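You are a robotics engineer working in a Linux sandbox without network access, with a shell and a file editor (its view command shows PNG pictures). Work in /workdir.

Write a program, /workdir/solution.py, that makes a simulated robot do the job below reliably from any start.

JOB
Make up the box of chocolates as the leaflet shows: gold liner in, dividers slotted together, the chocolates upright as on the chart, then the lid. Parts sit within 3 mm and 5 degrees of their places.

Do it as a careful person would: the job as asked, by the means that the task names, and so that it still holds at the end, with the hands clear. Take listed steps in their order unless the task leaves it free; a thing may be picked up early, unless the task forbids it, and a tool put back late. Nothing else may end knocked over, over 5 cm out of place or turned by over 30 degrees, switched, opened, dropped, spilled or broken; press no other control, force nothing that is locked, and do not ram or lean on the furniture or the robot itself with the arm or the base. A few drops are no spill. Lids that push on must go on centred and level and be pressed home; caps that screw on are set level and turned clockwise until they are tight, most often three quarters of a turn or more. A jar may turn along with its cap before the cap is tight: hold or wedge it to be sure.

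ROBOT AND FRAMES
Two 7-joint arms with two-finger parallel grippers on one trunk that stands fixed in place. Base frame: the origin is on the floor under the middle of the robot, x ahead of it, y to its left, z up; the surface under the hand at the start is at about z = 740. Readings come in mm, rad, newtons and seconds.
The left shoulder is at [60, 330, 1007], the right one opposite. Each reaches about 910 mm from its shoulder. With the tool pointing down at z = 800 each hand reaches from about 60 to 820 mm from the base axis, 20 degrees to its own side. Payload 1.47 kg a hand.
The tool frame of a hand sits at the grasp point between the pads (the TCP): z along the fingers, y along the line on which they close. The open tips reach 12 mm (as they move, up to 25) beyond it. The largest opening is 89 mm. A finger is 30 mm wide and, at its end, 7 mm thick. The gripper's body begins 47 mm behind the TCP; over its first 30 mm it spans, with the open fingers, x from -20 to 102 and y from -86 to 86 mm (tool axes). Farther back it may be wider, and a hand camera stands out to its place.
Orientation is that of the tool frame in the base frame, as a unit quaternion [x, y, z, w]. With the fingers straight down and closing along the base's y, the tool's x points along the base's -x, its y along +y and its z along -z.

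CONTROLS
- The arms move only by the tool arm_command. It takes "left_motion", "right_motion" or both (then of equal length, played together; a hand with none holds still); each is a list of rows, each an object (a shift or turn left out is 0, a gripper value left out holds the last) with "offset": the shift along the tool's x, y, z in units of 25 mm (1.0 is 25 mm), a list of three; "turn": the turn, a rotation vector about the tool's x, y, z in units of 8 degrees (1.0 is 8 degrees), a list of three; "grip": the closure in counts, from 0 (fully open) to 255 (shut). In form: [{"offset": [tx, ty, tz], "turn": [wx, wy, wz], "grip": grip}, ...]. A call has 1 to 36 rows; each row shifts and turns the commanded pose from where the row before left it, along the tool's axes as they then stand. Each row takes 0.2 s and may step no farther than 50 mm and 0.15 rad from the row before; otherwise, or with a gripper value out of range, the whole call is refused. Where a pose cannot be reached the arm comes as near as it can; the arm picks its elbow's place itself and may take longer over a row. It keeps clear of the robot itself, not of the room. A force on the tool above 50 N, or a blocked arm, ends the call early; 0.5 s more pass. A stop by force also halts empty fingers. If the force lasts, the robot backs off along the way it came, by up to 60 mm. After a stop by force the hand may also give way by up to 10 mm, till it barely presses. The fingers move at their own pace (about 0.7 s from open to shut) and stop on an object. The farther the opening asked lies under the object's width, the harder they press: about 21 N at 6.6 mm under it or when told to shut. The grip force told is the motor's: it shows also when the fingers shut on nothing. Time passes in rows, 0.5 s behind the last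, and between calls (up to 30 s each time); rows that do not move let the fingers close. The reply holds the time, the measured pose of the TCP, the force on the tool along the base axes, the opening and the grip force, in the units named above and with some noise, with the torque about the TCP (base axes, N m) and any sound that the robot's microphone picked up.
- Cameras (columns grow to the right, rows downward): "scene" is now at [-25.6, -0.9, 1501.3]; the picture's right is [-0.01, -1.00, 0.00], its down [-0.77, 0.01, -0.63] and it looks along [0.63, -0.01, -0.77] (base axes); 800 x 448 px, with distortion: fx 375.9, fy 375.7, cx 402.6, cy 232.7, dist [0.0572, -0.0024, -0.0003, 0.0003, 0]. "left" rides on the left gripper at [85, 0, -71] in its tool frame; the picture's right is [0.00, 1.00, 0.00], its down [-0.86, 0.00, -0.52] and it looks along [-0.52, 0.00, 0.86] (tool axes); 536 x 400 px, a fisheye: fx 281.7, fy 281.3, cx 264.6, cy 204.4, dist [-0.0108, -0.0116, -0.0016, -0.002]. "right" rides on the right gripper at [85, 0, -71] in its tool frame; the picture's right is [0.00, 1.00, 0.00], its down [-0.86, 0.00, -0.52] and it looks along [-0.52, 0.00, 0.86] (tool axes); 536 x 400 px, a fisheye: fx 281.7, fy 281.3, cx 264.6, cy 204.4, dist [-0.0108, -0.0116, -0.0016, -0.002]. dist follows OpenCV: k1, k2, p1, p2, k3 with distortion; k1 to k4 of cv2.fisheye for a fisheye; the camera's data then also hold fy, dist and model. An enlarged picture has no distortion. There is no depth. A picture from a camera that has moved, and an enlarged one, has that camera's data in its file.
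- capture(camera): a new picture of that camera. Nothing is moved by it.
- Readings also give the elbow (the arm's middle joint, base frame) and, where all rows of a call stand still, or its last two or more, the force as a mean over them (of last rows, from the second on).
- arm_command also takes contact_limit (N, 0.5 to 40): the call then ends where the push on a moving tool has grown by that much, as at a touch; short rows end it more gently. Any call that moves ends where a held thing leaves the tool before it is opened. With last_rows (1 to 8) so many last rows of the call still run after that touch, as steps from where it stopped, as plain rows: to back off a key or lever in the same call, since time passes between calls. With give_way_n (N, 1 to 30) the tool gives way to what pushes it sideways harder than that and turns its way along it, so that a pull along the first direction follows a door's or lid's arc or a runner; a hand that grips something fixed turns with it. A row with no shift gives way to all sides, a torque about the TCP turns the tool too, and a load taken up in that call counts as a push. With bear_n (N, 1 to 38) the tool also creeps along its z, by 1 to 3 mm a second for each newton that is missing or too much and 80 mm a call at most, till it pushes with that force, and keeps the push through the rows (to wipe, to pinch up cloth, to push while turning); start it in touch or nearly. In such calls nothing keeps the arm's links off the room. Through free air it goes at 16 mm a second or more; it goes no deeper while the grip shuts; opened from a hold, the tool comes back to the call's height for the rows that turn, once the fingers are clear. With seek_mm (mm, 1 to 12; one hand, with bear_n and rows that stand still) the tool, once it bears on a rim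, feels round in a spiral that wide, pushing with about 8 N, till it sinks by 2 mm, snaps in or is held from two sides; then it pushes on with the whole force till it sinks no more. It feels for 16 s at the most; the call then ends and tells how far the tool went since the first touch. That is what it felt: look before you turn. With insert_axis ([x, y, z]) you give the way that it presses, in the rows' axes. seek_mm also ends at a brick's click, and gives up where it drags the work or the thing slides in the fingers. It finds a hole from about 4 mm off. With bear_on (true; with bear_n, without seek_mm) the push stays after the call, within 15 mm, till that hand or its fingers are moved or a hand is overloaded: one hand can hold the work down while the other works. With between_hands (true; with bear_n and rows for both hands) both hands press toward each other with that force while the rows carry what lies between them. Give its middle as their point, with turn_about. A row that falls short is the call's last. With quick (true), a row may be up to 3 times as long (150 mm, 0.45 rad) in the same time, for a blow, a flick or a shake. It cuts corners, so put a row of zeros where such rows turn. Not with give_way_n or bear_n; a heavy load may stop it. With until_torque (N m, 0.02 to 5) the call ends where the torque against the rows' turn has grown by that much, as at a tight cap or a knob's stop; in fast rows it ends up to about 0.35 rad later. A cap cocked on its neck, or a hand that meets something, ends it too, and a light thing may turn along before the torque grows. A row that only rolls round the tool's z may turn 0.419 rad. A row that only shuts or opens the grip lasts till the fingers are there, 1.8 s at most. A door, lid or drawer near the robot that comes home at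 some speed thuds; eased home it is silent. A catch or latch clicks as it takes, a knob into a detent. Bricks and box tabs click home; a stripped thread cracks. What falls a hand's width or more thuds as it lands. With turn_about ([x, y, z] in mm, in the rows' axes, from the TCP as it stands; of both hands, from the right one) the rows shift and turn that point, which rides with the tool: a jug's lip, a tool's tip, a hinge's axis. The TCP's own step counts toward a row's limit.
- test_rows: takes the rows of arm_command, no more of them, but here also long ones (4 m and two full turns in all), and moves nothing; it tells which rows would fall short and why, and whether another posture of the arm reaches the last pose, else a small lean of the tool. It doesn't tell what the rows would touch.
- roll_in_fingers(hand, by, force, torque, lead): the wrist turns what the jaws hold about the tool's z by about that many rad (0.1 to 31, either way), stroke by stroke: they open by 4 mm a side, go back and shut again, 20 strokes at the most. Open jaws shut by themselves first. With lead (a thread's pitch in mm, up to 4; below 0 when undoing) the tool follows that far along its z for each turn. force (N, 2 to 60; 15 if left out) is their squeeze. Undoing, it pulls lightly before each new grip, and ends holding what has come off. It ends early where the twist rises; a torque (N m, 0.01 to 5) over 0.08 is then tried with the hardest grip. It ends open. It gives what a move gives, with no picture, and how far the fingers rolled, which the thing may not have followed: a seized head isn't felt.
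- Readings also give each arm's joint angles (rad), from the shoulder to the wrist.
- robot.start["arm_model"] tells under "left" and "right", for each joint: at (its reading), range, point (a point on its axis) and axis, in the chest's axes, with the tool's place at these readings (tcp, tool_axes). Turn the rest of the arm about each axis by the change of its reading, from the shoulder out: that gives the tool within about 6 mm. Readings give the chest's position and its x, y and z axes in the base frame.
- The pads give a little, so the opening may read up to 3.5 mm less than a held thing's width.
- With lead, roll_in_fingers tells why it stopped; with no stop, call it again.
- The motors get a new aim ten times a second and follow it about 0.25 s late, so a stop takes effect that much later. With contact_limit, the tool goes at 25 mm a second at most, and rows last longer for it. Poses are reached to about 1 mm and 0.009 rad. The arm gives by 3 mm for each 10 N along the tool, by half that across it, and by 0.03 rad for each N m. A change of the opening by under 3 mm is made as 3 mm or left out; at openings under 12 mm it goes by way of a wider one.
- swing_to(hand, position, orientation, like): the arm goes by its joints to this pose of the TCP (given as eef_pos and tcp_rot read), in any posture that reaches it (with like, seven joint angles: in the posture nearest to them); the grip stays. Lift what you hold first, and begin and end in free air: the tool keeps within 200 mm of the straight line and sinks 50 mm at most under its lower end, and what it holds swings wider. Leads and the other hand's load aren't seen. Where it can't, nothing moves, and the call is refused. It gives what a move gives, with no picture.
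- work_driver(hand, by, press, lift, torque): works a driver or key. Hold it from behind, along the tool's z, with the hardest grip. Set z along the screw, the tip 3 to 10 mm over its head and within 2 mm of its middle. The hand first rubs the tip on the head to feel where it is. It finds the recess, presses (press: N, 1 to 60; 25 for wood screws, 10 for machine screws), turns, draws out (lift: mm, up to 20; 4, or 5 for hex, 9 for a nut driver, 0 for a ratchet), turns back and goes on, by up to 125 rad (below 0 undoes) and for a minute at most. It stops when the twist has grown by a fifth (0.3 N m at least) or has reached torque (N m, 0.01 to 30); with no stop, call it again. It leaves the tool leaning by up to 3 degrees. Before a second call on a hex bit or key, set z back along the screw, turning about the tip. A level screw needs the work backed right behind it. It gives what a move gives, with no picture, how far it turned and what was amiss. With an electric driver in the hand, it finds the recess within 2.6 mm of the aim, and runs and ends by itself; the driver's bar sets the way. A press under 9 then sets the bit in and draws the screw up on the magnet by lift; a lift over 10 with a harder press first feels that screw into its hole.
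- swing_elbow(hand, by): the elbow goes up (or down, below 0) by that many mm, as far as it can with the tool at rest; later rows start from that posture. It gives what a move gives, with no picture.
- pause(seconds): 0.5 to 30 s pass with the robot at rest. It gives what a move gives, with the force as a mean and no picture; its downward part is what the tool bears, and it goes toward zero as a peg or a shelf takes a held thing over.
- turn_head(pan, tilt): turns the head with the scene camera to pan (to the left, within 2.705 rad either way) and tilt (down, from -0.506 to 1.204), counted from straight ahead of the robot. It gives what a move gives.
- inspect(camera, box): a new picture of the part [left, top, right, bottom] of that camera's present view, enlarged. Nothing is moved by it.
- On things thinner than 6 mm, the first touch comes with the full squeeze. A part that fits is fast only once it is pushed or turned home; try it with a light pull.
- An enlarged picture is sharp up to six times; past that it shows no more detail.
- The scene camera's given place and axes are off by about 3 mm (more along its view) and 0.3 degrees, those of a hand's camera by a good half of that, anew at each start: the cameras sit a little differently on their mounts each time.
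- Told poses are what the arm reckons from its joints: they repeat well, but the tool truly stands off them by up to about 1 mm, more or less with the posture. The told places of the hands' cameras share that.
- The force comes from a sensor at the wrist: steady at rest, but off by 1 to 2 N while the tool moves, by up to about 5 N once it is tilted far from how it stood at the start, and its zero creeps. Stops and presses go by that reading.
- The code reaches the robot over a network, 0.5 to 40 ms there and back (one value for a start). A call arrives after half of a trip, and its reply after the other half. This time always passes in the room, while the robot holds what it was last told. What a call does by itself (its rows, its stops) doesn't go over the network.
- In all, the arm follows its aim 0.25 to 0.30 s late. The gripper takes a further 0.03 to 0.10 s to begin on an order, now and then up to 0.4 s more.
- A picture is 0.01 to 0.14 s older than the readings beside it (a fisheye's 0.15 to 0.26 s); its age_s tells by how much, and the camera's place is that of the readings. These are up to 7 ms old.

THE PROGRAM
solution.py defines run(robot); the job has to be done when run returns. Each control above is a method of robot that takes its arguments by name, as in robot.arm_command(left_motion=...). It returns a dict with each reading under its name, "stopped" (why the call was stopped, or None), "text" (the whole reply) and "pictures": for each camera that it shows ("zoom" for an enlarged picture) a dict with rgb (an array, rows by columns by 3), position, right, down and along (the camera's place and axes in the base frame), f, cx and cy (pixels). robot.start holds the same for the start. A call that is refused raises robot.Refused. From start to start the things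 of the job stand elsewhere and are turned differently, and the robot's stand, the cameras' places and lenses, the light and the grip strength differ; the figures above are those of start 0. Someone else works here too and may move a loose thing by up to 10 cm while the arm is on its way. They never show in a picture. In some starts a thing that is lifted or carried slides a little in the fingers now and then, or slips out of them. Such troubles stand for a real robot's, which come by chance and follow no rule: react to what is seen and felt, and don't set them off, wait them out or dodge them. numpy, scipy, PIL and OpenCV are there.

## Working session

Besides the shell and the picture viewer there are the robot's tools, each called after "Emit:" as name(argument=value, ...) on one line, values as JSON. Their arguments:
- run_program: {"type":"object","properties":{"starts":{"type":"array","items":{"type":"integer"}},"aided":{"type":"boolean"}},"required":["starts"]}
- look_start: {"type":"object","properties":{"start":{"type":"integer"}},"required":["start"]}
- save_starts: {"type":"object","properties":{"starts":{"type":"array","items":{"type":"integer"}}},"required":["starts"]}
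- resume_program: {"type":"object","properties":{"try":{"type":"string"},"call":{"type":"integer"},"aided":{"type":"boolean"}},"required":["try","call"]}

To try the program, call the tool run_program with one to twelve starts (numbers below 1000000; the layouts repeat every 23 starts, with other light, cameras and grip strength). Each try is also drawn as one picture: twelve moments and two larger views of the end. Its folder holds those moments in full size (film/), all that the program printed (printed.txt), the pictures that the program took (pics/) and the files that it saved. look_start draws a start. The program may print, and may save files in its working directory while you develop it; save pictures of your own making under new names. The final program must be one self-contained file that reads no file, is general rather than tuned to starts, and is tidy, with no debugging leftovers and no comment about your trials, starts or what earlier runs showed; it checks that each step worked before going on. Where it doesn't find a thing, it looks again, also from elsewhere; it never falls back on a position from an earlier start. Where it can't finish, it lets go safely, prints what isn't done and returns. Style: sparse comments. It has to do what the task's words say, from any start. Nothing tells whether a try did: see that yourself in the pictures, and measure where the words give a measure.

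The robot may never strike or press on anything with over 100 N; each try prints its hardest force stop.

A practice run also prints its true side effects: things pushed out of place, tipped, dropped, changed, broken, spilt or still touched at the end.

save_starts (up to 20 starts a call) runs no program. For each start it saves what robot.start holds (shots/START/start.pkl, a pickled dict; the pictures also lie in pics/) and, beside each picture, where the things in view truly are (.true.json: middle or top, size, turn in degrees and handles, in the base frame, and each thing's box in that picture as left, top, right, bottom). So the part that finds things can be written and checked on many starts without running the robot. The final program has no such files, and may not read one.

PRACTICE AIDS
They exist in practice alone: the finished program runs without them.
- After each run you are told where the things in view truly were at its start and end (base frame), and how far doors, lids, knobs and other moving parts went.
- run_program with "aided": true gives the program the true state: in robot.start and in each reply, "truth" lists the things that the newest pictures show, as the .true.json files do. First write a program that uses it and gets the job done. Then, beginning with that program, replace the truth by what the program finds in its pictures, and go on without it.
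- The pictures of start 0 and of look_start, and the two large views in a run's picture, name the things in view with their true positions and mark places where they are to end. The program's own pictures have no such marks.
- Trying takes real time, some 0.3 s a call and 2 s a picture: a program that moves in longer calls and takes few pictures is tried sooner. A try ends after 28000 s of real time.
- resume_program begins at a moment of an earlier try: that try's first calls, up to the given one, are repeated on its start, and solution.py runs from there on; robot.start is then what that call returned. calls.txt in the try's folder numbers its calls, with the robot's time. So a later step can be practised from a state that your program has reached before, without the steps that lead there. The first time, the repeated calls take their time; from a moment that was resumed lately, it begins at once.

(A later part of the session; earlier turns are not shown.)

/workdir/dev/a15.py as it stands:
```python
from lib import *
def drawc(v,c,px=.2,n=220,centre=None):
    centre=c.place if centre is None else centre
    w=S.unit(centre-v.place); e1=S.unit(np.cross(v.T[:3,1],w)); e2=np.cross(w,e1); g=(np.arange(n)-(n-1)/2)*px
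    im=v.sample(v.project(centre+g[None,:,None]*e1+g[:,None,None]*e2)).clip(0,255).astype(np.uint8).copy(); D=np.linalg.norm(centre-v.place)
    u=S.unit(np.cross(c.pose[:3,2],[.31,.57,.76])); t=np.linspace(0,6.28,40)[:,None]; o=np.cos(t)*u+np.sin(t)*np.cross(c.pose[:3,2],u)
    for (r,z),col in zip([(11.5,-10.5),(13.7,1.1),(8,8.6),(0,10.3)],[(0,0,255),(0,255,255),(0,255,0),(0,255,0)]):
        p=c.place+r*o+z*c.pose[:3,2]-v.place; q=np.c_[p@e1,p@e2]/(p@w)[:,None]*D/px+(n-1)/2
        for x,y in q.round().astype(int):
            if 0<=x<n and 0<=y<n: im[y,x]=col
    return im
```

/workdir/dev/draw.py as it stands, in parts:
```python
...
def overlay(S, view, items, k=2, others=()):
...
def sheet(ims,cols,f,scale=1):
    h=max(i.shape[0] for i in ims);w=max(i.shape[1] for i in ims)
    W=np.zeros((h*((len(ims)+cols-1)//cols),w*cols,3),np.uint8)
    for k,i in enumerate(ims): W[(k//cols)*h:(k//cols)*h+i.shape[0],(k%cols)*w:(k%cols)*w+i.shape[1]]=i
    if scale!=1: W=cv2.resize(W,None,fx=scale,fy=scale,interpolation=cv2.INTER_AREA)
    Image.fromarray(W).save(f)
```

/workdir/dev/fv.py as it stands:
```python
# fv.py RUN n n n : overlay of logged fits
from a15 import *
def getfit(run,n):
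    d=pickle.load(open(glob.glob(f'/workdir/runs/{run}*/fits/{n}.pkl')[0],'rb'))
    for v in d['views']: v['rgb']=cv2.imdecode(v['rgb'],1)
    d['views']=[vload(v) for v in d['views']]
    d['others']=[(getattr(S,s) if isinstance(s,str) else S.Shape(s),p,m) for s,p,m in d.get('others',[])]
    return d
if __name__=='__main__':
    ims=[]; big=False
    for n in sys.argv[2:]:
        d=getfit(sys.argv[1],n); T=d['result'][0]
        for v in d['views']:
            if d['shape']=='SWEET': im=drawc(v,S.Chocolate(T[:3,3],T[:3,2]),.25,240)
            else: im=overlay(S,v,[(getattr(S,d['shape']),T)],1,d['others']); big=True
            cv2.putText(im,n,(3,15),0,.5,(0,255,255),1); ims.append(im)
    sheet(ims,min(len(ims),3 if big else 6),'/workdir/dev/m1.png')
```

Emit:
run_program(starts=[165,166,167,168,169,170,171,172,173,174,175,176], aided=true)

```text
start 165: the program ran to its end; ended at 1553 s after 1015 calls; force stops 0; side effects: none; picture: runs/051_start165/film.png
truly, at the start (base frame, mm): red box bottom middle [549.0, -104.0, 754.0], turned 167.0 degrees; gold liner middle [809.0, 242.0, 758.0], turned -177.0 degrees; long divider middle [620.0, -330.0, 762.0], turned -90.0 degrees; long divider middle [650.0, -330.0, 762.0], turned -90.0 degrees; short divider middle [530.0, -330.0, 762.0], turned -90.0 degrees; short divider middle [560.0, -330.0, 762.0], turned -90.0 degrees; short divider middle [590.0, -330.0, 762.0], turned -90.0 degrees; raspberry chocolate middle [539.0, 65.0, 758.0], turned 78.0 degrees; white chocolate middle [482.0, 181.0, 758.0], turned 84.0 degrees; green tea chocolate middle [590.0, 165.0, 758.0], turned -5.0 degrees; dark chocolate middle [515.0, 358.0, 758.0], turned -172.0 degrees; gold foil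 chocolate middle [540.0, 174.0, 758.0], turned 21.0 degrees; strawberry chocolate middle [511.0, 296.0, 758.0], turned -179.0 degrees; strawberry chocolate middle [613.0, 273.0, 758.0], turned 25.0 degrees; gold foil chocolate middle [627.0, 30.0, 758.0], turned 11.0 degrees; dark chocolate middle [605.0, 335.0, 758.0], turned 35.0 degrees
truly, at the end (base frame, mm): red box bottom middle [566.0, -95.0, 754.0], turned -90.0 degrees; gold liner middle [566.0, -95.0, 761.0], turned 90.0 degrees; long divider middle [587.0, -95.0, 763.0], turned 90.0 degrees; long divider middle [545.0, -95.0, 763.0], turned -90.0 degrees; short divider middle [566.0, -137.0, 763.0], turned 0.0 degrees; short divider middle [567.0, -53.0, 763.0], turned -1.0 degrees; short divider middle [566.0, -95.0, 763.0], turned 0.0 degrees; raspberry chocolate middle [610.0, -25.0, 764.0], turned 73.0 degrees; white chocolate middle [608.0, -74.0, 764.0], turned 66.0 degrees; green tea chocolate middle [608.0, -115.0, 764.0], turned -25.0 degrees; dark chocolate middle [607.0, -157.0, 764.0], turned 143.0 degrees; gold foil chocolate middle [566.0, -158.0, 764.0], turned -9.0 degrees; strawberry chocolate middle [565.0, -116.0, 764.0], turned 144.0 degrees; strawberry chocolate middle [566.0, -74.0, 764.0], turned -7.0 degrees; gold foil chocolate middle [568.0, -25.0, 764.0], turned -9.0 degrees; dark chocolate middle [527.0, -25.0, 764.0], turned 30.0 degrees

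start 166: the program ran to its end; ended at 1456 s after 940 calls; force stops 0; side effects: none; picture: runs/051_start166/film.png
truly, at the start (base frame, mm): red box bottom middle [581.0, 76.0, 754.0], turned 159.0 degrees; gold liner middle [787.0, 330.0, 758.0], turned -90.0 degrees; long divider middle [670.0, -180.0, 762.0], turned -90.0 degrees; long divider middle [700.0, -180.0, 762.0], turned -90.0 degrees; short divider middle [580.0, -180.0, 762.0], turned -90.0 degrees; short divider middle [610.0, -180.0, 762.0], turned -90.0 degrees; short divider middle [640.0, -180.0, 762.0], turned -90.0 degrees; raspberry chocolate middle [590.0, 312.0, 758.0], turned 116.0 degrees; white chocolate middle [637.0, 419.0, 758.0], turned 3.0 degrees; green tea chocolate middle [485.0, 275.0, 750.0], turned -36.0 degrees; dark chocolate middle [580.0, 496.0, 758.0], turned -60.0 degrees; gold foil chocolate middle [613.0, 249.0, 758.0], turned -50.0 degrees; strawberry chocolate middle [631.0, 362.0, 758.0], turned 100.0 degrees; strawberry chocolate middle [513.0, 350.0, 754.0], turned 99.0 degrees; gold foil chocolate middle [723.0, 34.0, 760.0], turned -47.0 degrees; dark chocolate middle [824.0, 449.0, 758.0], turned 157.0 degrees
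truly, at the end (base frame, mm): red box bottom middle [435.0, -1.0, 746.0], turned 90.0 degrees; gold liner middle [435.0, 0.0, 753.0], turned -90.0 degrees; long divider middle [415.0, -1.0, 755.0], turned -90.0 degrees; long divider middle [457.0, 0.0, 755.0], turned -90.0 degrees; short divider middle [436.0, 42.0, 755.0], turned -178.0 degrees; short divider middle [435.0, -43.0, 755.0], turned -180.0 degrees; short divider middle [435.0, -1.0, 755.0], turned -180.0 degrees; raspberry chocolate middle [478.0, 63.0, 756.0], turned 96.0 degrees; white chocolate middle [477.0, 20.0, 756.0], turned -42.0 degrees; green tea chocolate middle [393.0, 20.0, 756.0], turned 175.0 degrees; dark chocolate middle [395.0, 62.0, 756.0], turned -23.0 degrees; gold foil chocolate middle [435.0, -63.0, 756.0], turned -85.0 degrees; strawberry chocolate middle [435.0, -20.0, 756.0], turned 55.0 degrees; strawberry chocolate middle [435.0, 21.0, 756.0], turned 65.0 degrees; gold foil chocolate middle [435.0, 62.0, 756.0], turned -46.0 degrees; dark chocolate middle [478.0, -63.0, 756.0], turned 101.0 degrees

start 167: the program ran to its end; ended at 872 s after 450 calls; force stops 0; side effects: none; picture: runs/051_start167/film.png
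truly, at the start (base frame, mm): red box bottom middle [590.0, -1.0, 754.0], turned -12.0 degrees; gold liner middle [787.0, 280.0, 758.0], turned -90.0 degrees; long divider middle [670.0, -230.0, 762.0], turned -90.0 degrees; long divider middle [700.0, -230.0, 762.0], turned -90.0 degrees; short divider middle [580.0, -230.0, 762.0], turned -90.0 degrees; short divider middle [610.0, -230.0, 762.0], turned -90.0 degrees; short divider middle [640.0, -230.0, 762.0], turned -90.0 degrees; raspberry chocolate middle [649.0, 266.0, 758.0], turned -11.0 degrees; white chocolate middle [571.0, 345.0, 758.0], turned -140.0 degrees; green tea chocolate middle [432.0, 100.0, 750.0], turned 65.0 degrees; dark chocolate middle [566.0, 457.0, 758.0], turned 3.0 degrees; gold foil chocolate middle [580.0, 155.0, 758.0], turned -15.0 degrees; strawberry chocolate middle [658.0, 372.0, 758.0], turned 57.0 degrees; strawberry chocolate middle [559.0, 292.0, 758.0], turned -164.0 degrees; gold foil chocolate middle [795.0, 120.0, 760.0], turned 79.0 degrees; dark chocolate middle [753.0, 442.0, 758.0], turned -27.0 degrees
truly, at the end (base frame, mm): red box bottom middle [434.0, -24.0, 746.0], turned -90.0 degrees; gold liner middle [434.0, -23.0, 753.0], turned -90.0 degrees; long divider middle [669.0, -230.0, 762.0], turned -90.0 degrees; long divider middle [719.0, -229.0, 756.0], turned -90.0 degrees; short divider middle [579.0, -230.0, 762.0], turned -90.0 degrees; short divider middle [609.0, -230.0, 762.0], turned -90.0 degrees; short divider middle [639.0, -230.0, 762.0], turned -90.0 degrees; raspberry chocolate middle [649.0, 266.0, 758.0], turned -11.0 degrees; white chocolate middle [571.0, 345.0, 758.0], turned -140.0 degrees; green tea chocolate middle [432.0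, 100.0, 750.0], turned 65.0 degrees; dark chocolate middle [566.0, 457.0, 758.0], turned 3.0 degrees; gold foil chocolate middle [580.0, 155.0, 758.0], turned -15.0 degrees; strawberry chocolate middle [658.0, 372.0, 758.0], turned 57.0 degrees; strawberry chocolate middle [559.0, 292.0, 758.0], turned -164.0 degrees; gold foil chocolate middle [795.0, 120.0, 760.0], turned 79.0 degrees; dark chocolate middle [753.0, 442.0, 758.0], turned -27.0 degrees

start 168: the program ran to its end; ended at 1492 s after 990 calls; force stops 0; side effects: none; picture: runs/051_start168/film.png
truly, at the start (base frame, mm): red box bottom middle [635.0, -20.0, 754.0], turned -90.0 degrees; gold liner middle [787.0, 230.0, 758.0], turned -90.0 degrees; long divider middle [670.0, -280.0, 762.0], turned -90.0 degrees; long divider middle [700.0, -280.0, 762.0], turned -90.0 degrees; short divider middle [580.0, -280.0, 762.0], turned -90.0 degrees; short divider middle [610.0, -280.0, 762.0], turned -90.0 degrees; short divider middle [640.0, -280.0, 762.0], turned -90.0 degrees; raspberry chocolate middle [592.0, 192.0, 758.0], turned -58.0 degrees; white chocolate middle [666.0, 286.0, 758.0], turned 162.0 degrees; green tea chocolate middle [538.0, 147.0, 758.0], turned 71.0 degrees; dark chocolate middle [620.0, 389.0, 758.0], turned -17.0 degrees; gold foil chocolate middle [491.0, -4.0, 750.0], turned -7.0 degrees; strawberry chocolate middle [675.0, 349.0, 758.0], turned 132.0 degrees; strawberry chocolate middle [552.0, 357.0, 758.0], turned -1.0 degrees; gold foil chocolate middle [769.0, -100.0, 760.0], turned 143.0 degrees; dark chocolate middle [727.0, 349.0, 758.0], turned 120.0 degrees
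truly, at the end (base frame, mm): red box bottom middle [381.0, 1.0, 746.0], turned -91.0 degrees; gold liner middle [381.0, 1.0, 753.0], turned -90.0 degrees; long divider middle [360.0, 1.0, 755.0], turned -90.0 degrees; long divider middle [402.0, 1.0, 755.0], turned -90.0 degrees; short divider middle [381.0, 43.0, 755.0], turned 180.0 degrees; short divider middle [381.0, -41.0, 755.0], turned 180.0 degrees; short divider middle [381.0, 1.0, 755.0], turned 180.0 degrees; raspberry chocolate middle [423.0, 63.0, 756.0], turned -78.0 degrees; white chocolate middle [340.0, -21.0, 756.0], turned 117.0 degrees; green tea chocolate middle [339.0, 22.0, 756.0], turned -4.0 degrees; dark chocolate middle [340.0, 65.0, 756.0], turned -48.0 degrees; gold foil chocolate middle [380.0, -62.0, 756.0], turned 1.0 degrees; strawberry chocolate middle [381.0, -20.0, 756.0], turned 82.0 degrees; strawberry chocolate middle [381.0, 21.0, 756.0], turned -49.0 degrees; gold foil chocolate middle [382.0, 64.0, 756.0], turned -139.0 degrees; dark chocolate middle [423.0, -63.0, 756.0], turned 79.0 degrees

start 169: the program ran to its end; ended at 1411 s after 908 calls; force stops 0; side effects: none; picture: runs/051_start169/film.png
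truly, at the start (base frame, mm): red box bottom middle [685.0, 30.0, 754.0], turned -90.0 degrees; gold liner middle [837.0, 280.0, 758.0], turned -90.0 degrees; long divider middle [720.0, -230.0, 762.0], turned -90.0 degrees; long divider middle [750.0, -230.0, 762.0], turned -90.0 degrees; short divider middle [630.0, -230.0, 762.0], turned -90.0 degrees; short divider middle [660.0, -230.0, 762.0], turned -90.0 degrees; short divider middle [690.0, -230.0, 762.0], turned -90.0 degrees; raspberry chocolate middle [726.0, 257.0, 758.0], turned -132.0 degrees; white chocolate middle [566.0, 289.0, 755.0], turned -33.0 degrees; green tea chocolate middle [502.0, 21.0, 750.0], turned 24.0 degrees; dark chocolate middle [660.0, 425.0, 758.0], turned -90.0 degrees; gold foil chocolate middle [620.0, 157.0, 758.0], turned 119.0 degrees; strawberry chocolate middle [733.0, 329.0, 758.0], turned -8.0 degrees; strawberry chocolate middle [716.0, 378.0, 758.0], turned 10.0 degrees; gold foil chocolate middle [834.0, 10.0, 760.0], turned -105.0 degrees; dark chocolate middle [779.0, 447.0, 758.0], turned -67.0 degrees
truly, at the end (base frame, mm): red box bottom middle [392.0, -1.0, 746.0], turned -90.0 degrees; gold liner middle [392.0, -2.0, 753.0], turned -90.0 degrees; long divider middle [371.0, -2.0, 755.0], turned -90.0 degrees; long divider middle [414.0, -2.0, 755.0], turned -90.0 degrees; short divider middle [393.0, 40.0, 755.0], turned 180.0 degrees; short divider middle [393.0, -43.0, 755.0], turned -180.0 degrees; short divider middle [393.0, -2.0, 755.0], turned -180.0 degrees; raspberry chocolate middle [350.0, -65.0, 756.0], turned -178.0 degrees; white chocolate middle [434.0, 19.0, 756.0], turned -67.0 degrees; green tea chocolate middle [435.0, -23.0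, 756.0], turned 26.0 degrees; dark chocolate middle [351.0, 61.0, 756.0], turned -154.0 degrees; gold foil chocolate middle [393.0, 61.0, 756.0], turned 96.0 degrees; strawberry chocolate middle [392.0, 20.0, 756.0], turned -57.0 degrees; strawberry chocolate middle [391.0, -23.0, 756.0], turned -35.0 degrees; dark chocolate middle [435.0, -66.0, 756.0], turned -122.0 degrees; green tea chocolate middle [351.0, 20.0, 756.0], turned 163.0 degrees

start 170: the program ran to its end; ended at 2327 s after 1235 calls; force stops 0; side effects: none; picture: runs/051_start170/film.png
truly, at the start (base frame, mm): red box bottom middle [570.0, 50.0, 754.0], turned -6.0 degrees; gold liner middle [837.0, 230.0, 758.0], turned -90.0 degrees; long divider middle [720.0, -280.0, 762.0], turned -90.0 degrees; long divider middle [750.0, -280.0, 762.0], turned -90.0 degrees; short divider middle [630.0, -280.0, 762.0], turned -90.0 degrees; short divider middle [660.0, -280.0, 762.0], turned -90.0 degrees; short divider middle [690.0, -280.0, 762.0], turned -90.0 degrees; raspberry chocolate middle [500.0, 174.0, 750.0], turned 54.0 degrees; white chocolate middle [602.0, 313.0, 758.0], turned 10.0 degrees; green tea chocolate middle [601.0, 206.0, 758.0], turned 18.0 degrees; dark chocolate middle [660.0, 375.0, 758.0], turned -90.0 degrees; gold foil chocolate middle [597.0, 153.0, 758.0], turned 91.0 degrees; strawberry chocolate middle [504.0, 273.0, 750.0], turned -36.0 degrees; strawberry chocolate middle [717.0, 334.0, 758.0], turned 164.0 degrees; gold foil chocolate middle [895.0, -80.0, 760.0], turned 170.0 degrees; dark chocolate middle [845.0, 373.0, 758.0], turned 126.0 degrees
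truly, at the end (base frame, mm): red box bottom middle [452.0, 0.0, 746.0], turned -90.0 degrees; gold liner middle [452.0, 1.0, 753.0], turned -90.0 degrees; long divider middle [431.0, 0.0, 755.0], turned -90.0 degrees; long divider middle [473.0, 1.0, 755.0], turned -90.0 degrees; short divider middle [452.0, 43.0, 755.0], turned -179.0 degrees; short divider middle [452.0, -42.0, 755.0], turned -178.0 degrees; short divider middle [452.0, 1.0, 755.0], turned -180.0 degrees; raspberry chocolate middle [494.0, 62.0, 756.0], turned 30.0 degrees; white chocolate middle [493.0, 21.0, 756.0], turned -20.0 degrees; green tea chocolate middle [494.0, -21.0, 756.0], turned -8.0 degrees; dark chocolate middle [411.0, 65.0, 756.0], turned 172.0 degrees; gold foil chocolate middle [452.0, 63.0, 756.0], turned 70.0 degrees; strawberry chocolate middle [452.0, 22.0, 756.0], turned -63.0 degrees; strawberry chocolate middle [451.0, -20.0, 756.0], turned 126.0 degrees; gold foil chocolate middle [895.0, -80.0, 760.0], turned 170.0 degrees; dark chocolate middle [493.0, -63.0, 756.0], turned 49.0 degrees

start 171: the program ran to its end; ended at 1445 s after 921 calls; force stops 0; side effects: none; picture: runs/051_start171/film.png
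truly, at the start (base frame, mm): red box bottom middle [565.0, 18.0, 754.0], turned 28.0 degrees; gold liner middle [806.0, 326.0, 758.0], turned 6.0 degrees; long divider middle [620.0, -230.0, 762.0], turned -90.0 degrees; long divider middle [650.0, -230.0, 762.0], turned -90.0 degrees; short divider middle [530.0, -230.0, 762.0], turned -90.0 degrees; short divider middle [560.0, -230.0, 762.0], turned -90.0 degrees; short divider middle [590.0, -230.0, 762.0], turned -90.0 degrees; raspberry chocolate middle [519.0, 206.0, 758.0], turned -64.0 degrees; white chocolate middle [338.0, 321.0, 750.0], turned -169.0 degrees; green tea chocolate middle [486.0, 150.0, 758.0], turned -2.0 degrees; dark chocolate middle [560.0, 425.0, 758.0], turned -90.0 degrees; gold foil chocolate middle [367.0, 104.0, 750.0], turned -160.0 degrees; strawberry chocolate middle [622.0, 329.0, 758.0], turned -112.0 degrees; strawberry chocolate middle [509.0, 316.0, 758.0], turned -147.0 degrees; gold foil chocolate middle [721.0, 158.0, 758.0], turned -96.0 degrees; dark chocolate middle [665.0, 393.0, 758.0], turned 175.0 degrees
truly, at the end (base frame, mm): red box bottom middle [567.0, 1.0, 754.0], turned 90.0 degrees; gold liner middle [567.0, 1.0, 761.0], turned 91.0 degrees; long divider middle [546.0, 1.0, 763.0], turned -89.0 degrees; long divider middle [588.0, 0.0, 763.0], turned -89.0 degrees; short divider middle [567.0, 43.0, 763.0], turned -180.0 degrees; short divider middle [568.0, -42.0, 763.0], turned 178.0 degrees; short divider middle [567.0, 1.0, 763.0], turned -180.0 degrees; raspberry chocolate middle [608.0, 66.0, 764.0], turned -78.0 degrees; white chocolate middle [525.0, -21.0, 764.0], turned -56.0 degrees; green tea chocolate middle [525.0, 21.0, 764.0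], turned -20.0 degrees; dark chocolate middle [609.0, -62.0, 764.0], turned 112.0 degrees; gold foil chocolate middle [569.0, -62.0, 764.0], turned -159.0 degrees; strawberry chocolate middle [568.0, -20.0, 764.0], turned -146.0 degrees; strawberry chocolate middle [567.0, 20.0, 764.0], turned -174.0 degrees; gold foil chocolate middle [566.0, 63.0, 764.0], turned -104.0 degrees; dark chocolate middle [524.0, 63.0, 764.0], turned 135.0 degrees

start 172: the program ran to its end; ended at 1519 s after 985 calls; force stops 0; side effects: none; picture: runs/051_start172/film.png
truly, at the start (base frame, mm): red box bottom middle [640.0, 63.0, 755.0], turned -104.0 degrees; gold liner middle [787.0, 330.0, 758.0], turned -90.0 degrees; long divider middle [670.0, -180.0, 762.0], turned -90.0 degrees; long divider middle [700.0, -180.0, 762.0], turned -90.0 degrees; short divider middle [580.0, -180.0, 762.0], turned -90.0 degrees; short divider middle [610.0, -180.0, 762.0], turned -90.0 degrees; short divider middle [640.0, -180.0, 762.0], turned -90.0 degrees; raspberry chocolate middle [610.0, 263.0, 758.0], turned -90.0 degrees; white chocolate middle [558.0, 352.0, 758.0], turned 139.0 degrees; green tea chocolate middle [434.0, 180.0, 750.0], turned -90.0 degrees; dark chocolate middle [580.0, 496.0, 758.0], turned -30.0 degrees; gold foil chocolate middle [469.0, 124.0, 750.0], turned 166.0 degrees; strawberry chocolate middle [609.0, 417.0, 758.0], turned -156.0 degrees; strawberry chocolate middle [610.0, 350.0, 758.0], turned -122.0 degrees; gold foil chocolate middle [806.0, 141.0, 760.0], turned 106.0 degrees; dark chocolate middle [780.0, 494.0, 758.0], turned 89.0 degrees
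truly, at the end (base frame, mm): red box bottom middle [434.0, -6.0, 746.0], turned -90.0 degrees; gold liner middle [434.0, -6.0, 753.0], turned -90.0 degrees; long divider middle [413.0, -6.0, 755.0], turned -90.0 degrees; long divider middle [455.0, -6.0, 755.0], turned -90.0 degrees; short divider middle [434.0, 36.0, 755.0], turned 179.0 degrees; short divider middle [434.0, -48.0, 755.0], turned -180.0 degrees; short divider middle [434.0, -6.0, 755.0], turned 180.0 degrees; raspberry chocolate middle [392.0, -69.0, 756.0], turned -154.0 degrees; white chocolate middle [476.0, 15.0, 756.0], turned 174.0 degrees; green tea chocolate middle [392.0, 15.0, 756.0], turned -117.0 degrees; dark chocolate middle [392.0, 57.0, 756.0], turned -142.0 degrees; gold foil chocolate middle [435.0, 56.0, 756.0], turned 169.0 degrees; strawberry chocolate middle [435.0, -28.0, 756.0], turned 155.0 degrees; strawberry chocolate middle [434.0, 14.0, 756.0], turned -168.0 degrees; dark chocolate middle [477.0, -69.0, 756.0], turned 32.0 degrees; green tea chocolate middle [476.0, -27.0, 756.0], turned 50.0 degrees

start 173: the program ran to its end; ended at 1855 s after 1047 calls; force stops 0; side effects: none; picture: runs/051_start173/film.png
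truly, at the start (base frame, mm): red box bottom middle [438.0, -38.0, 752.0], turned -86.0 degrees; gold liner middle [737.0, 230.0, 758.0], turned -90.0 degrees; long divider middle [620.0, -280.0, 762.0], turned -90.0 degrees; long divider middle [650.0, -280.0, 762.0], turned -90.0 degrees; short divider middle [530.0, -280.0, 762.0], turned -90.0 degrees; short divider middle [560.0, -280.0, 762.0], turned -90.0 degrees; short divider middle [590.0, -280.0, 762.0], turned -90.0 degrees; raspberry chocolate middle [613.0, 205.0, 758.0], turned 133.0 degrees; white chocolate middle [363.0, 230.0, 750.0], turned -30.0 degrees; green tea chocolate middle [570.0, 46.0, 758.0], turned -106.0 degrees; dark chocolate middle [560.0, 375.0, 758.0], turned -90.0 degrees; gold foil chocolate middle [476.0, 86.0, 758.0], turned 36.0 degrees; strawberry chocolate middle [537.0, 242.0, 758.0], turned 118.0 degrees; strawberry chocolate middle [450.0, 239.0, 750.0], turned 178.0 degrees; gold foil chocolate middle [761.0, 70.0, 760.0], turned 156.0 degrees; dark chocolate middle [649.0, 380.0, 758.0], turned 83.0 degrees
truly, at the end (base frame, mm): red box bottom middle [368.0, 0.0, 746.0], turned -90.0 degrees; gold liner middle [368.0, -1.0, 753.0], turned -90.0 degrees; long divider middle [347.0, 0.0, 755.0], turned -91.0 degrees; long divider middle [389.0, -1.0, 755.0], turned -91.0 degrees; short divider middle [368.0, 41.0, 755.0], turned 179.0 degrees; short divider middle [367.0, -42.0, 755.0], turned 179.0 degrees; short divider middle [368.0, 0.0, 755.0], turned 179.0 degrees; raspberry chocolate middle [410.0, 62.0, 756.0], turned 100.0 degrees; white chocolate middle [410.0, 20.0, 756.0], turned -50.0 degrees; green tea chocolate middle [325.0, 21.0, 756.0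], turned -93.0 degrees; dark chocolate middle [327.0, 62.0, 756.0], turned -143.0 degrees; gold foil chocolate middle [368.0, 63.0, 756.0], turned 24.0 degrees; strawberry chocolate middle [367.0, -21.0, 756.0], turned -18.0 degrees; strawberry chocolate middle [368.0, 20.0, 756.0], turned 141.0 degrees; gold foil chocolate middle [367.0, -64.0, 756.0], turned 115.0 degrees; dark chocolate middle [409.0, -65.0, 756.0], turned 25.0 degrees

start 174: the program ran to its end; ended at 1214 s after 821 calls; force stops 0; side effects: none; picture: runs/051_start174/film.png
truly, at the start (base frame, mm): red box bottom middle [635.0, -120.0, 754.0], turned -90.0 degrees; gold liner middle [787.0, 130.0, 758.0], turned -90.0 degrees; long divider middle [670.0, -380.0, 762.0], turned -90.0 degrees; long divider middle [700.0, -380.0, 762.0], turned -90.0 degrees; short divider middle [580.0, -380.0, 762.0], turned -90.0 degrees; short divider middle [610.0, -380.0, 762.0], turned -90.0 degrees; short divider middle [640.0, -380.0, 762.0], turned -90.0 degrees; raspberry chocolate middle [610.0, 63.0, 758.0], turned -90.0 degrees; white chocolate middle [397.0, 149.0, 750.0], turned -98.0 degrees; green tea chocolate middle [591.0, 11.0, 758.0], turned 168.0 degrees; dark chocolate middle [560.0, 290.0, 758.0], turned -36.0 degrees; gold foil chocolate middle [530.0, -92.0, 758.0], turned 57.0 degrees; strawberry chocolate middle [595.0, 146.0, 758.0], turned 0.0 degrees; strawberry chocolate middle [668.0, 137.0, 758.0], turned -115.0 degrees; gold foil chocolate middle [781.0, -114.0, 760.0], turned -25.0 degrees; dark chocolate middle [748.0, 271.0, 758.0], turned -134.0 degrees
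truly, at the end (base frame, mm): red box bottom middle [424.0, -18.0, 746.0], turned -90.0 degrees; gold liner middle [424.0, -18.0, 753.0], turned -91.0 degrees; long divider middle [403.0, -18.0, 755.0], turned 89.0 degrees; long divider middle [445.0, -18.0, 755.0], turned 89.0 degrees; short divider middle [424.0, 24.0, 755.0], turned -1.0 degrees; short divider middle [423.0, -59.0, 755.0], turned -1.0 degrees; short divider middle [424.0, -17.0, 755.0], turned -1.0 degrees; raspberry chocolate middle [466.0, 46.0, 756.0], turned -94.0 degrees; white chocolate middle [382.0, -38.0, 756.0], turned -119.0 degrees; green tea chocolate middle [467.0, -39.0, 756.0], turned 154.0 degrees; dark chocolate middle [382.0, 46.0, 756.0], turned -91.0 degrees; gold foil chocolate middle [423.0, -81.0, 756.0], turned 66.0 degrees; strawberry chocolate middle [424.0, 4.0, 756.0], turned -28.0 degrees; strawberry chocolate middle [424.0, -39.0, 756.0], turned -145.0 degrees; dark chocolate middle [466.0, -81.0, 756.0], turned -173.0 degrees; green tea chocolate middle [382.0, 3.0, 756.0], turned -89.0 degrees

start 175: the program ran to its end; ended at 1442 s after 933 calls; force stops 0; side effects: none; picture: runs/051_start175/film.png
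truly, at the start (base frame, mm): red box bottom middle [620.0, 82.0, 754.0], turned -77.0 degrees; gold liner middle [787.0, 330.0, 758.0], turned -90.0 degrees; long divider middle [670.0, -180.0, 762.0], turned -90.0 degrees; long divider middle [700.0, -180.0, 762.0], turned -90.0 degrees; short divider middle [580.0, -180.0, 762.0], turned -90.0 degrees; short divider middle [610.0, -180.0, 762.0], turned -90.0 degrees; short divider middle [640.0, -180.0, 762.0], turned -90.0 degrees; raspberry chocolate middle [580.0, 272.0, 758.0], turned -122.0 degrees; white chocolate middle [668.0, 428.0, 758.0], turned -176.0 degrees; green tea chocolate middle [462.0, 126.0, 750.0], turned 117.0 degrees; dark chocolate middle [610.0, 475.0, 758.0], turned -90.0 degrees; gold foil chocolate middle [463.0, 70.0, 750.0], turned 30.0 degrees; strawberry chocolate middle [580.0, 330.0, 758.0], turned -109.0 degrees; strawberry chocolate middle [515.0, 457.0, 755.0], turned 34.0 degrees; gold foil chocolate middle [799.0, 188.0, 758.0], turned -39.0 degrees; dark chocolate middle [763.0, 483.0, 758.0], turned -25.0 degrees
truly, at the end (base frame, mm): red box bottom middle [435.0, -60.0, 746.0], turned -90.0 degrees; gold liner middle [436.0, -60.0, 753.0], turned 90.0 degrees; long divider middle [457.0, -59.0, 755.0], turned -90.0 degrees; long divider middle [415.0, -59.0, 755.0], turned -90.0 degrees; short divider middle [436.0, -101.0, 755.0], turned 180.0 degrees; short divider middle [436.0, -17.0, 755.0], turned 180.0 degrees; short divider middle [436.0, -59.0, 755.0], turned 180.0 degrees; raspberry chocolate middle [394.0, -123.0, 756.0], turned -171.0 degrees; white chocolate middle [394.0, -80.0, 756.0], turned 123.0 degrees; green tea chocolate middle [394.0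, -39.0, 756.0], turned 95.0 degrees; dark chocolate middle [394.0, 3.0, 756.0], turned -137.0 degrees; gold foil chocolate middle [435.0, 4.0, 756.0], turned 16.0 degrees; strawberry chocolate middle [436.0, -38.0, 756.0], turned -62.0 degrees; strawberry chocolate middle [436.0, -80.0, 756.0], turned -7.0 degrees; dark chocolate middle [478.0, -122.0, 756.0], turned -84.0 degrees; green tea chocolate middle [478.0, -81.0, 756.0], turned 39.0 degrees

start 176: the program ran to its end; ended at 1463 s after 917 calls; force stops 0; side effects: none; picture: runs/051_start176/film.png
truly, at the start (base frame, mm): red box bottom middle [585.0, -1.0, 756.0], turned 69.0 degrees; gold liner middle [737.0, 280.0, 758.0], turned -90.0 degrees; long divider middle [620.0, -230.0, 762.0], turned -90.0 degrees; long divider middle [650.0, -230.0, 762.0], turned -90.0 degrees; short divider middle [530.0, -230.0, 762.0], turned -90.0 degrees; short divider middle [560.0, -230.0, 762.0], turned -90.0 degrees; short divider middle [590.0, -230.0, 762.0], turned -90.0 degrees; raspberry chocolate middle [506.0, 225.0, 758.0], turned -23.0 degrees; white chocolate middle [477.0, 352.0, 758.0], turned 125.0 degrees; green tea chocolate middle [589.0, 261.0, 758.0], turned -52.0 degrees; dark chocolate middle [499.0, 438.0, 758.0], turned 139.0 degrees; gold foil chocolate middle [367.0, 84.0, 750.0], turned 90.0 degrees; strawberry chocolate middle [556.0, 357.0, 758.0], turned 98.0 degrees; strawberry chocolate middle [496.0, 292.0, 758.0], turned -122.0 degrees; gold foil chocolate middle [775.0, 8.0, 760.0], turned -34.0 degrees; dark chocolate middle [597.0, 444.0, 758.0], turned 78.0 degrees
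truly, at the end (base frame, mm): red box bottom middle [567.0, 1.0, 754.0], turned 90.0 degrees; gold liner middle [567.0, 1.0, 761.0], turned -90.0 degrees; long divider middle [546.0, 1.0, 763.0], turned -90.0 degrees; long divider middle [588.0, 1.0, 763.0], turned -90.0 degrees; short divider middle [567.0, 43.0, 763.0], turned 180.0 degrees; short divider middle [567.0, -41.0, 763.0], turned 180.0 degrees; short divider middle [567.0, 1.0, 763.0], turned 180.0 degrees; raspberry chocolate middle [609.0, 64.0, 764.0], turned -42.0 degrees; white chocolate middle [525.0, -20.0, 764.0], turned 85.0 degrees; green tea chocolate middle [609.0, -21.0, 764.0], turned -83.0 degrees; dark chocolate middle [526.0, 63.0, 764.0], turned 83.0 degrees; gold foil chocolate middle [567.0, 64.0, 764.0], turned 101.0 degrees; strawberry chocolate middle [567.0, -20.0, 764.0], turned 66.0 degrees; strawberry chocolate middle [568.0, 21.0, 764.0], turned -152.0 degrees; dark chocolate middle [610.0, -62.0, 764.0], turned 153.0 degrees; green tea chocolate middle [525.0, 22.0, 764.0], turned -3.0 degrees
```

```bash
cd /workdir; for s in 165 166 167 168 169 170 171 172 173 174 175 176; do echo "$s $(grep -c TROUBLE runs/051_start$s/log.txt) $(tail -n 3 runs/051_start$s/log.txt | grep -i "made up\|Not done\|Error" | cut -c1-100) $(tail -1 runs/051_start$s/log.txt)"; done; sed -n '/fit_divider/,$p' runs/051_start167/log.txt | grep -v "   stop\|elbow\|REACH" | cut -c1-170 | head -60
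```

```text
165 10   1553 end, real 1632 s
166 7   1456 end, real 1520 s
167 15    872 end, real 1539 s
168 7 The box is made up.  1492 end, real 1619 s
169 7 The box is made up.  1411 end, real 1464 s
170 20   2326 end, real 2436 s
171 7   1445 end, real 1579 s
172 7 The box is made up.  1519 end, real 1618 s
173 10   1854 end, real 2112 s
174 6 The box is made up.  1214 end, real 1258 s
175 7 The box is made up.  1442 end, real 1535 s
176 7 The box is made up.  1462 end, real 1699 s
  133 fit_divider long divider [ 699.3  -232.18  752.87]
  143    fit #12 locate LONG [-2.91  0.93  0.51] [ 0.14 -0.07 -0.07] q 1.0
  147    fit #13 locate LONG [ 1.03 -0.14  0.29] [-0.26 -0.11  0.01] q 1.0
  155   picked right w 2.0 N 16.8 split [-0.    0.    0.    1.41] stretch 573 turn None
  157   TROUBLE the long divider slipped in the fingers
  168 look_round 12 box [433.68 -22.88 739.07] [ 0.02 -0.03 89.99] board [695.12  30.36 739.93] [ 0.   -0.    0.05]
  168 fit_divider long divider
  181    fit #14 strip 18 s
  181   seek [ 730.95 -230.37  758.  ] 90.0 -> [ 721.96 -229.6   767.82] [89.91  1.81] 0.89
  199    fit #15 strip 4 s
  199   seek [ 721.68 -229.55  758.82] 89.91 -> [ 719.21 -229.26  757.19] [ 89.81 141.35] 0.96
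  206    fit #16 locate LONG [ 0.11 -0.05 -0.  ] [0.49 0.01 0.04] q 0.92
  206   TROUBLE no hand can take the long divider
  217 look_round 12 box [433.68 -22.88 739.07] [ 0.02 -0.03 89.99] board [695.12  30.36 739.93] [ 0.   -0.    0.05]
  217 fit_divider long divider [ 724.88 -229.22  764.21]
  230    fit #17 strip 58 s
  230   seek [ 730.95 -230.37  758.  ] 90.0 -> [ 722.   -230.85  767.63] [89.72  1.76] 0.69
  260    fit #18 strip 5 s
  260   seek [ 721.74 -230.75  758.64] 89.72 -> [ 719.08 -229.31  756.39] [ 89.94 141.25] 0.96
  268    fit #19 locate LONG [-0.    0.17 -0.03] [ 0.43  0.02 -0.01] q 1.0
  268   TROUBLE no hand can take the long divider
  279 look_round 12 box [433.68 -22.88 739.07] [ 0.02 -0.03 89.99] board [695.12  30.36 739.93] [ 0.   -0.    0.05]
  279 fit_divider long divider [ 724.54 -229.34  763.38]
  292    fit #20 strip 24 s
  292   seek [ 730.95 -230.37  758.  ] 90.0 -> [ 719.14 -229.    756.33] [ 89.92 139.75] 0.92
  308    fit #21 strip 8 s
  308   seek [ 724.95 -229.01  763.2 ] 89.92 -> [ 719.07 -228.93  757.26] [ 89.91 141.67] 0.91
  316    fit #22 locate LONG [-0.17 -0.15 -0.82] [ 1.02  0.29 -0.01] q 1.0
  316   TROUBLE no hand can take the long divider
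  329 look_round 12 box [433.68 -22.88 739.07] [ 0.02 -0.03 89.99] board [695.12  30.36 739.93] [ 0.   -0.    0.05]
  329 fit_divider long divider [ 724.8  -229.15  763.51]
  342    fit #23 strip 59 s
  342   seek [ 730.95 -230.37  758.  ] 90.0 -> [ 721.6  -230.    766.95] [89.86  2.02] 0.88
  362    fit #24 strip 8 s
  362   seek [ 721.3  -229.91  757.95] 89.86 -> [ 718.96 -229.45  756.88] [ 89.96 141.11] 0.94
  369    fit #25 locate LONG [ 0.23  0.06 -0.04] [ 0.39  0.02 -0.02] q 1.0
  369   TROUBLE no hand can take the long divider
  380 look_round 12 box [433.68 -22.88 739.07] [ 0.02 -0.03 89.99] board [695.12  30.36 739.93] [ 0.   -0.    0.05]
  380 fit_divider long divider [ 724.56 -229.25  763.84]
  394    fit #26 strip 68 s
  394   seek [ 730.95 -230.37  758.  ] 90.0 -> [ 722.09 -229.95  768.14] [89.86  1.53] 0.85
  413    fit #27 strip 14 s
  413   seek [ 721.85 -229.95  759.14] 89.86 -> [ 719.06 -229.17  756.73] [ 89.94 141.33] 0.94
  421    fit #28 locate LONG [ 0.27 -0.09 -0.12] [0.45 0.04 0.04] q 1.0
  421   TROUBLE no hand can take the long divider
  433 look_round 12 box [433.68 -22.88 739.07] [ 0.02 -0.03 89.99] board [695.12  30.36 739.93] [ 0.   -0.    0.05]
  433 fit_divider long divider [ 724.77 -228.92  763.64]
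  446    fit #29 strip 43 s
  446   seek [ 730.95 -230.37  758.  ] 90.0 -> [ 721.9  -229.88  768.4 ] [89.96  2.02] 0.85
  465    fit #30 strip 10 s
  465   seek [ 721.59 -229.83  759.41] 89.96 -> [ 719.02 -228.98  757.05] [ 89.87 141.06] 0.9
  472    fit #31 locate LONG [-0.11 -0.09 -0.04] [0.28 0.02 0.04] q 1.0
  472   TROUBLE no hand can take the long divider
  484 look_round 12 box [433.68 -22.88 739.07] [ 0.02 -0.03 89.99] board [695.12  30.36 739.93] [ 0.   -0.    0.05]
  484 fit_divider long divider [ 724.76 -229.13  764.01]
  497    fit #32 strip 39 s
  497   seek [ 730.95 -230.37  758.  ] 90.0 -> [ 719.18 -229.12  756.13] [ 89.93 139.99] 0.92
  513    fit #33 strip 12 s
  513   seek [ 724.96 -229.17  763.02] 89.93 -> [ 719.12 -229.06  757.01] [ 89.94 141.66] 0.91
  521    fit #34 locate LONG [ 0.02 -0.02 -0.01] [ 0.82  0.01 -0.05] q 0.92
```

```bash
cd /workdir; sed -n '/fit_lid/,$p' runs/051_start165/log.txt | grep -v "   stop\|elbow\|REACH\|stock [0-9]* .*\[ *-\?[01]\.[0-9]* *-\?[01]\." | cut -c1-170 | head -70
```

```text
 1346 fit_lid
 1353    fit #234 locate LID [ 0.06  0.76 -0.01] [ 0.02  0.26 -0.02] q 0.97
 1356    fit #235 locate LID [0.22 0.24 0.44] [-0.    0.03 -0.11] q 0.96
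 1366   picked right w 17.6 N 19.1 split [-0.   -0.    0.    1.56] stretch 608 turn None
 1366 DROP lid  at row 3 of 15 look_past
 1369   TROUBLE the lid slipped in the fingers
 1381 look_round 0 box [564.92 -93.52 747.56] [ -0.21  -0.04 -90.  ] board [644.69 -69.3  739.97] [-0.   -0.    0.04]
 1381   TRUE
 1381   FOUND [ 723.25 -296.24  767.64] [90.9   0.64]
 1381 fit_lid
 1381 reopen
 1381 take_stock
 1393    fit #236 see_base LINER [-0.17 -0.01  0.42] [0.03 0.02 0.06] q 0.99
 1393    fit #237 take_stock raspberry [606.71 -30.06 763.93] [-0.39  0.71 -0.03] tilt 0 q 3.74
 1393 take_stock
 1400    fit #238 see_base LINER [ 0.2   0.15 -0.21] [-0.03 -0.06 -0.04] q 0.98
 1400    fit #239 take_stock raspberry [606.77 -30.12 763.65] [-0.53  0.87 -0.01] tilt 0 q 3.72
 1408    fit #240 locate LID [ 1.67 11.68  6.01] [ 3.44  0.11 -1.31] q 0.93
 1412    fit #241 locate LID [-0.12  0.13  0.31] [1.46 0.46 0.25] q 0.93
 1421   picked right w 17.6 N 19.1 split [-0.    0.09  0.    1.51] stretch 606 turn None
 1425    fit #242 see_load LID [-0.14  0.02  0.38] [-0.3  -0.14  0.01] q 0.95
 1425 DROP lid  at row 5 of 8 look_past
 1428   TROUBLE the lid slipped in the fingers
 1441 look_round 0 box [565.05 -93.56 747.77] [ -0.24  -0.06 -89.98] board [644.69 -69.3  739.97] [-0.   -0.    0.04]
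 1441   TRUE
 1441   FOUND [ 618.47 -134.17  768.49] [90.84  0.98]
 1441 fit_lid
 1441 reopen
 1450    fit #243 locate LID [ 6.08 14.4  17.9 ] [ 9.59 -5.22 -1.95] q 0.95
 1457    fit #244 locate LID [-1.09 -1.33  0.12] [-0.08  0.39  0.01] q 0.95
 1466   picked right w 17.6 N 18.2 split [ 0.1   0.15 -0.    1.21] stretch 543 turn None
 1466 lay_down
 1478 take_stock
 1486    fit #245 see_base LINER [-0.23  0.01 -0.1 ] [ 0.07  0.03 -0.02] q 0.99
 1486    fit #246 take_stock raspberry [606.81 -29.32 763.63] [-0.51  1.46 -0.01] tilt 0 q 3.8
 1486 take_stock
 1493    fit #247 see_base LINER [ 0.04 -0.12  0.09] [-0.02  0.07 -0.02] q 0.99
 1493    fit #248 take_stock raspberry [606.85 -29.29 763.79] [-0.38  1.57 -0.01] tilt 0 q 3.71
 1505    fit #249 locate LID [ 0.78 -0.35 -1.59] [ 0.21 -0.05 -0.13] q 0.97
 1509    fit #250 locate LID [-0.   -0.39  0.18] [ 0.2  -0.1   0.02] q 0.97
 1518   picked left w 57.1 N 9.4 split [-0.   -0.    0.    0.81] stretch 379 turn None
 1521    fit #251 see_load LID [-0.27 -0.16  0.57] [-0.58 -0.07  0.26] q 0.89
 1526    fit #252 see_load LID [ 0.06 -0.03 -0.04] [ 0.03 -0.05  0.04] q 0.87
 1526    fit #253 see_base LINER [ 0.62  0.32 -0.31] [-0.01 -0.16 -0.05] q 0.96
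 1530    fit #254 see_load LID [-0.09  0.02  5.17] [-0.28  0.05 -0.22] q 0.88
 1539   lowered [ 0.07 -0.36  0.4 ] [-0.09 -0.11  0.17]
 1540   pressed [0.57 0.04 0.  ] [-0.09 -0.34  0.06] [1.3 0.1 3.1]
 1542   pressed [ 0.56  0.25 -0.4 ] [-0.09 -0.34  0.17] [ 1.5 -0.5  2.7]
 1547    fit #255 confirm LID [ 0.52  0.62 -0.24] [ 0.12  0.21 -0.07] q 0.94
 1547   confirm [0.74 0.72 0.71] 0.94
The box is made up.
 1553 end, real 1632 s
```

```bash
cd /workdir; grep -v "   stop\|elbow\|REACH\|stock [0-9]\|   fit #" runs/051_start170/log.txt | sed -n '/^ *[0-9]* pack_chocolate/,$p' | grep -n "TROUBLE\|search\|scan\|DROP\|895\|89[0-9]\.\|Not done\|made up\|look_round" | cut -c1-150 | tail -42; ls runs/051_start167/ runs/051_start167/film; cd dev; python3 - <<'E'
from fv import *
ims=[]
for n in (15,16):
    d=getfit('051_start167',n)
    for v in d['views'][:2]: ims.append(overlay(S,v,[(S.LONG,d['result'][0])],1,d['others']))
sheet(ims,2,'/workdir/dev/m1.png')
E
```

```text
161: 1770    scan #256 23 s [('green tea', [495.0, -19.0, 767.0], 6, 4.3), ('green tea', [415.0, 20.0, 770.0], 7, 3.6), ('dark', [418.0, 58.0, 773.0],
162: 1770 search
163: 1806    scan #257 14 s [('gold foil', [896.0, -80.0, 758.0], 6, 4.9)]
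164: 1806 pack_chocolate chocolate [896.01 -79.86 757.66]
165: 1822   TROUBLE no hand can take the chocolate
166: 1835 look_round 1 box [451.77   1.02 739.95] [-0.15 -0.34 89.66] board [745.73 -20.08 739.95] [ 0.   -0.   -0.01]
169: 1854    scan #262 20 s [('green tea', [495.0, -19.0, 766.0], 10, 4.2), ('dark', [494.0, -58.0, 767.0], 5, 3.9), ('green tea', [415.0, 20.0, 770.0
170: 1854 search
171: 1885    scan #263 13 s [('gold foil', [896.0, -80.0, 758.0], 7, 5.0), (None, [808.0, 42.0, 759.0], 134, 2.6)]
173: 1909    scan #265 0 s []
174: 1909   TROUBLE no hand can take the chocolate
175: 1921 look_round 1 box [451.83   1.14 740.14] [-0.14 -0.31 89.66] board [745.73 -20.08 739.95] [ 0.   -0.   -0.01]
178: 1939    scan #269 22 s [('green tea', [495.0, -19.0, 765.0], 7, 4.4), ('white', [413.0, -17.0, 766.0], 11, 3.9), ('green tea', [414.0, 20.0, 768.
179: 1939 search
180: 1973    scan #270 15 s [('gold foil', [896.0, -80.0, 759.0], 2, 4.8)]
181: 1973 pack_chocolate chocolate [895.73 -79.72 758.98]
182: 1990   TROUBLE no hand can take the chocolate
183: 2003 look_round 1 box [451.64   0.94 739.94] [-0.1  -0.37 89.58] board [745.73 -20.08 739.95] [ 0.   -0.   -0.01]
186: 2021    scan #275 22 s [('green tea', [495.0, -19.0, 766.0], 10, 4.4), ('dark', [495.0, -58.0, 768.0], 5, 4.0), ('raspberry', [414.0, -58.0, 766.
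187: 2021 search
188: 2055    scan #276 14 s [('gold foil', [896.0, -80.0, 758.0], 6, 4.9)]
189: 2055 pack_chocolate chocolate [895.58 -79.96 758.1 ]
190: 2072   TROUBLE no hand can take the chocolate
191: 2085 look_round 1 box [452.01   0.82 740.14] [-0.05 -0.38 89.7 ] board [745.73 -20.08 739.95] [ 0.   -0.   -0.01]
194: 2103    scan #281 22 s [('green tea', [495.0, -19.0, 766.0], 10, 4.3), ('dark', [494.0, -59.0, 767.0], 5, 4.0), ('white', [414.0, -17.0, 768.0], 
195: 2103 search
196: 2137    scan #282 14 s [('gold foil', [896.0, -80.0, 758.0], 5, 4.8)]
197: 2137 pack_chocolate chocolate [895.9  -79.61 758.13]
198: 2154   TROUBLE no hand can take the chocolate
199: 2166 look_round 1 box [451.63   0.79 739.9 ] [-0.1  -0.33 89.56] board [745.73 -20.08 739.95] [ 0.   -0.   -0.01]
202: 2184    scan #287 23 s [('green tea', [494.0, -19.0, 765.0], 7, 4.4), ('green tea', [411.0, 22.0, 763.0], 12, 4.1), ('white', [414.0, -17.0, 768.
203: 2184 search
204: 2220    scan #288 16 s [('gold foil', [896.0, -80.0, 759.0], 5, 4.9)]
205: 2220 pack_chocolate chocolate [896.06 -79.73 759.18]
206: 2238   TROUBLE no hand can take the chocolate
207: 2250 look_round 1 box [451.46   0.91 739.86] [-0.1  -0.36 89.69] board [745.73 -20.08 739.95] [ 0.   -0.   -0.01]
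210: 2268    scan #293 22 s [('green tea', [495.0, -19.0, 763.0], 10, 4.5), ('green tea', [412.0, 22.0, 763.0], 13, 4.1), ('white', [412.0, -18.0, 763
211: 2268 search
212: 2303    scan #294 15 s [('gold foil', [895.0, -80.0, 760.0], 1, 4.9)]
213: 2303 pack_chocolate chocolate [895.45 -79.74 759.52]
214: 2320   TROUBLE no hand can take the chocolate
215:Not done, as no hand can take the chocolate: the chocolates, the lid
runs/051_start167/:
calls.txt
film
film.png
fits
log.txt
pics
printed.txt
solution.py
survey1.pkl
survey10.pkl
survey11.pkl
survey12.pkl
survey13.pkl
survey14.pkl
survey15.pkl
survey2.pkl
survey3.pkl
survey4.pkl
survey5.pkl
survey6.pkl
survey7.pkl
survey8.pkl
survey9.pkl

runs/051_start167/film:
00_0s.png
01_19s.png
02_71s.png
03_94s.png
04_125s.png
05_161s.png
06_272s.png
07_340s.png
08_433s.png
09_562s.png
10_778s.png
11_872s.png
```

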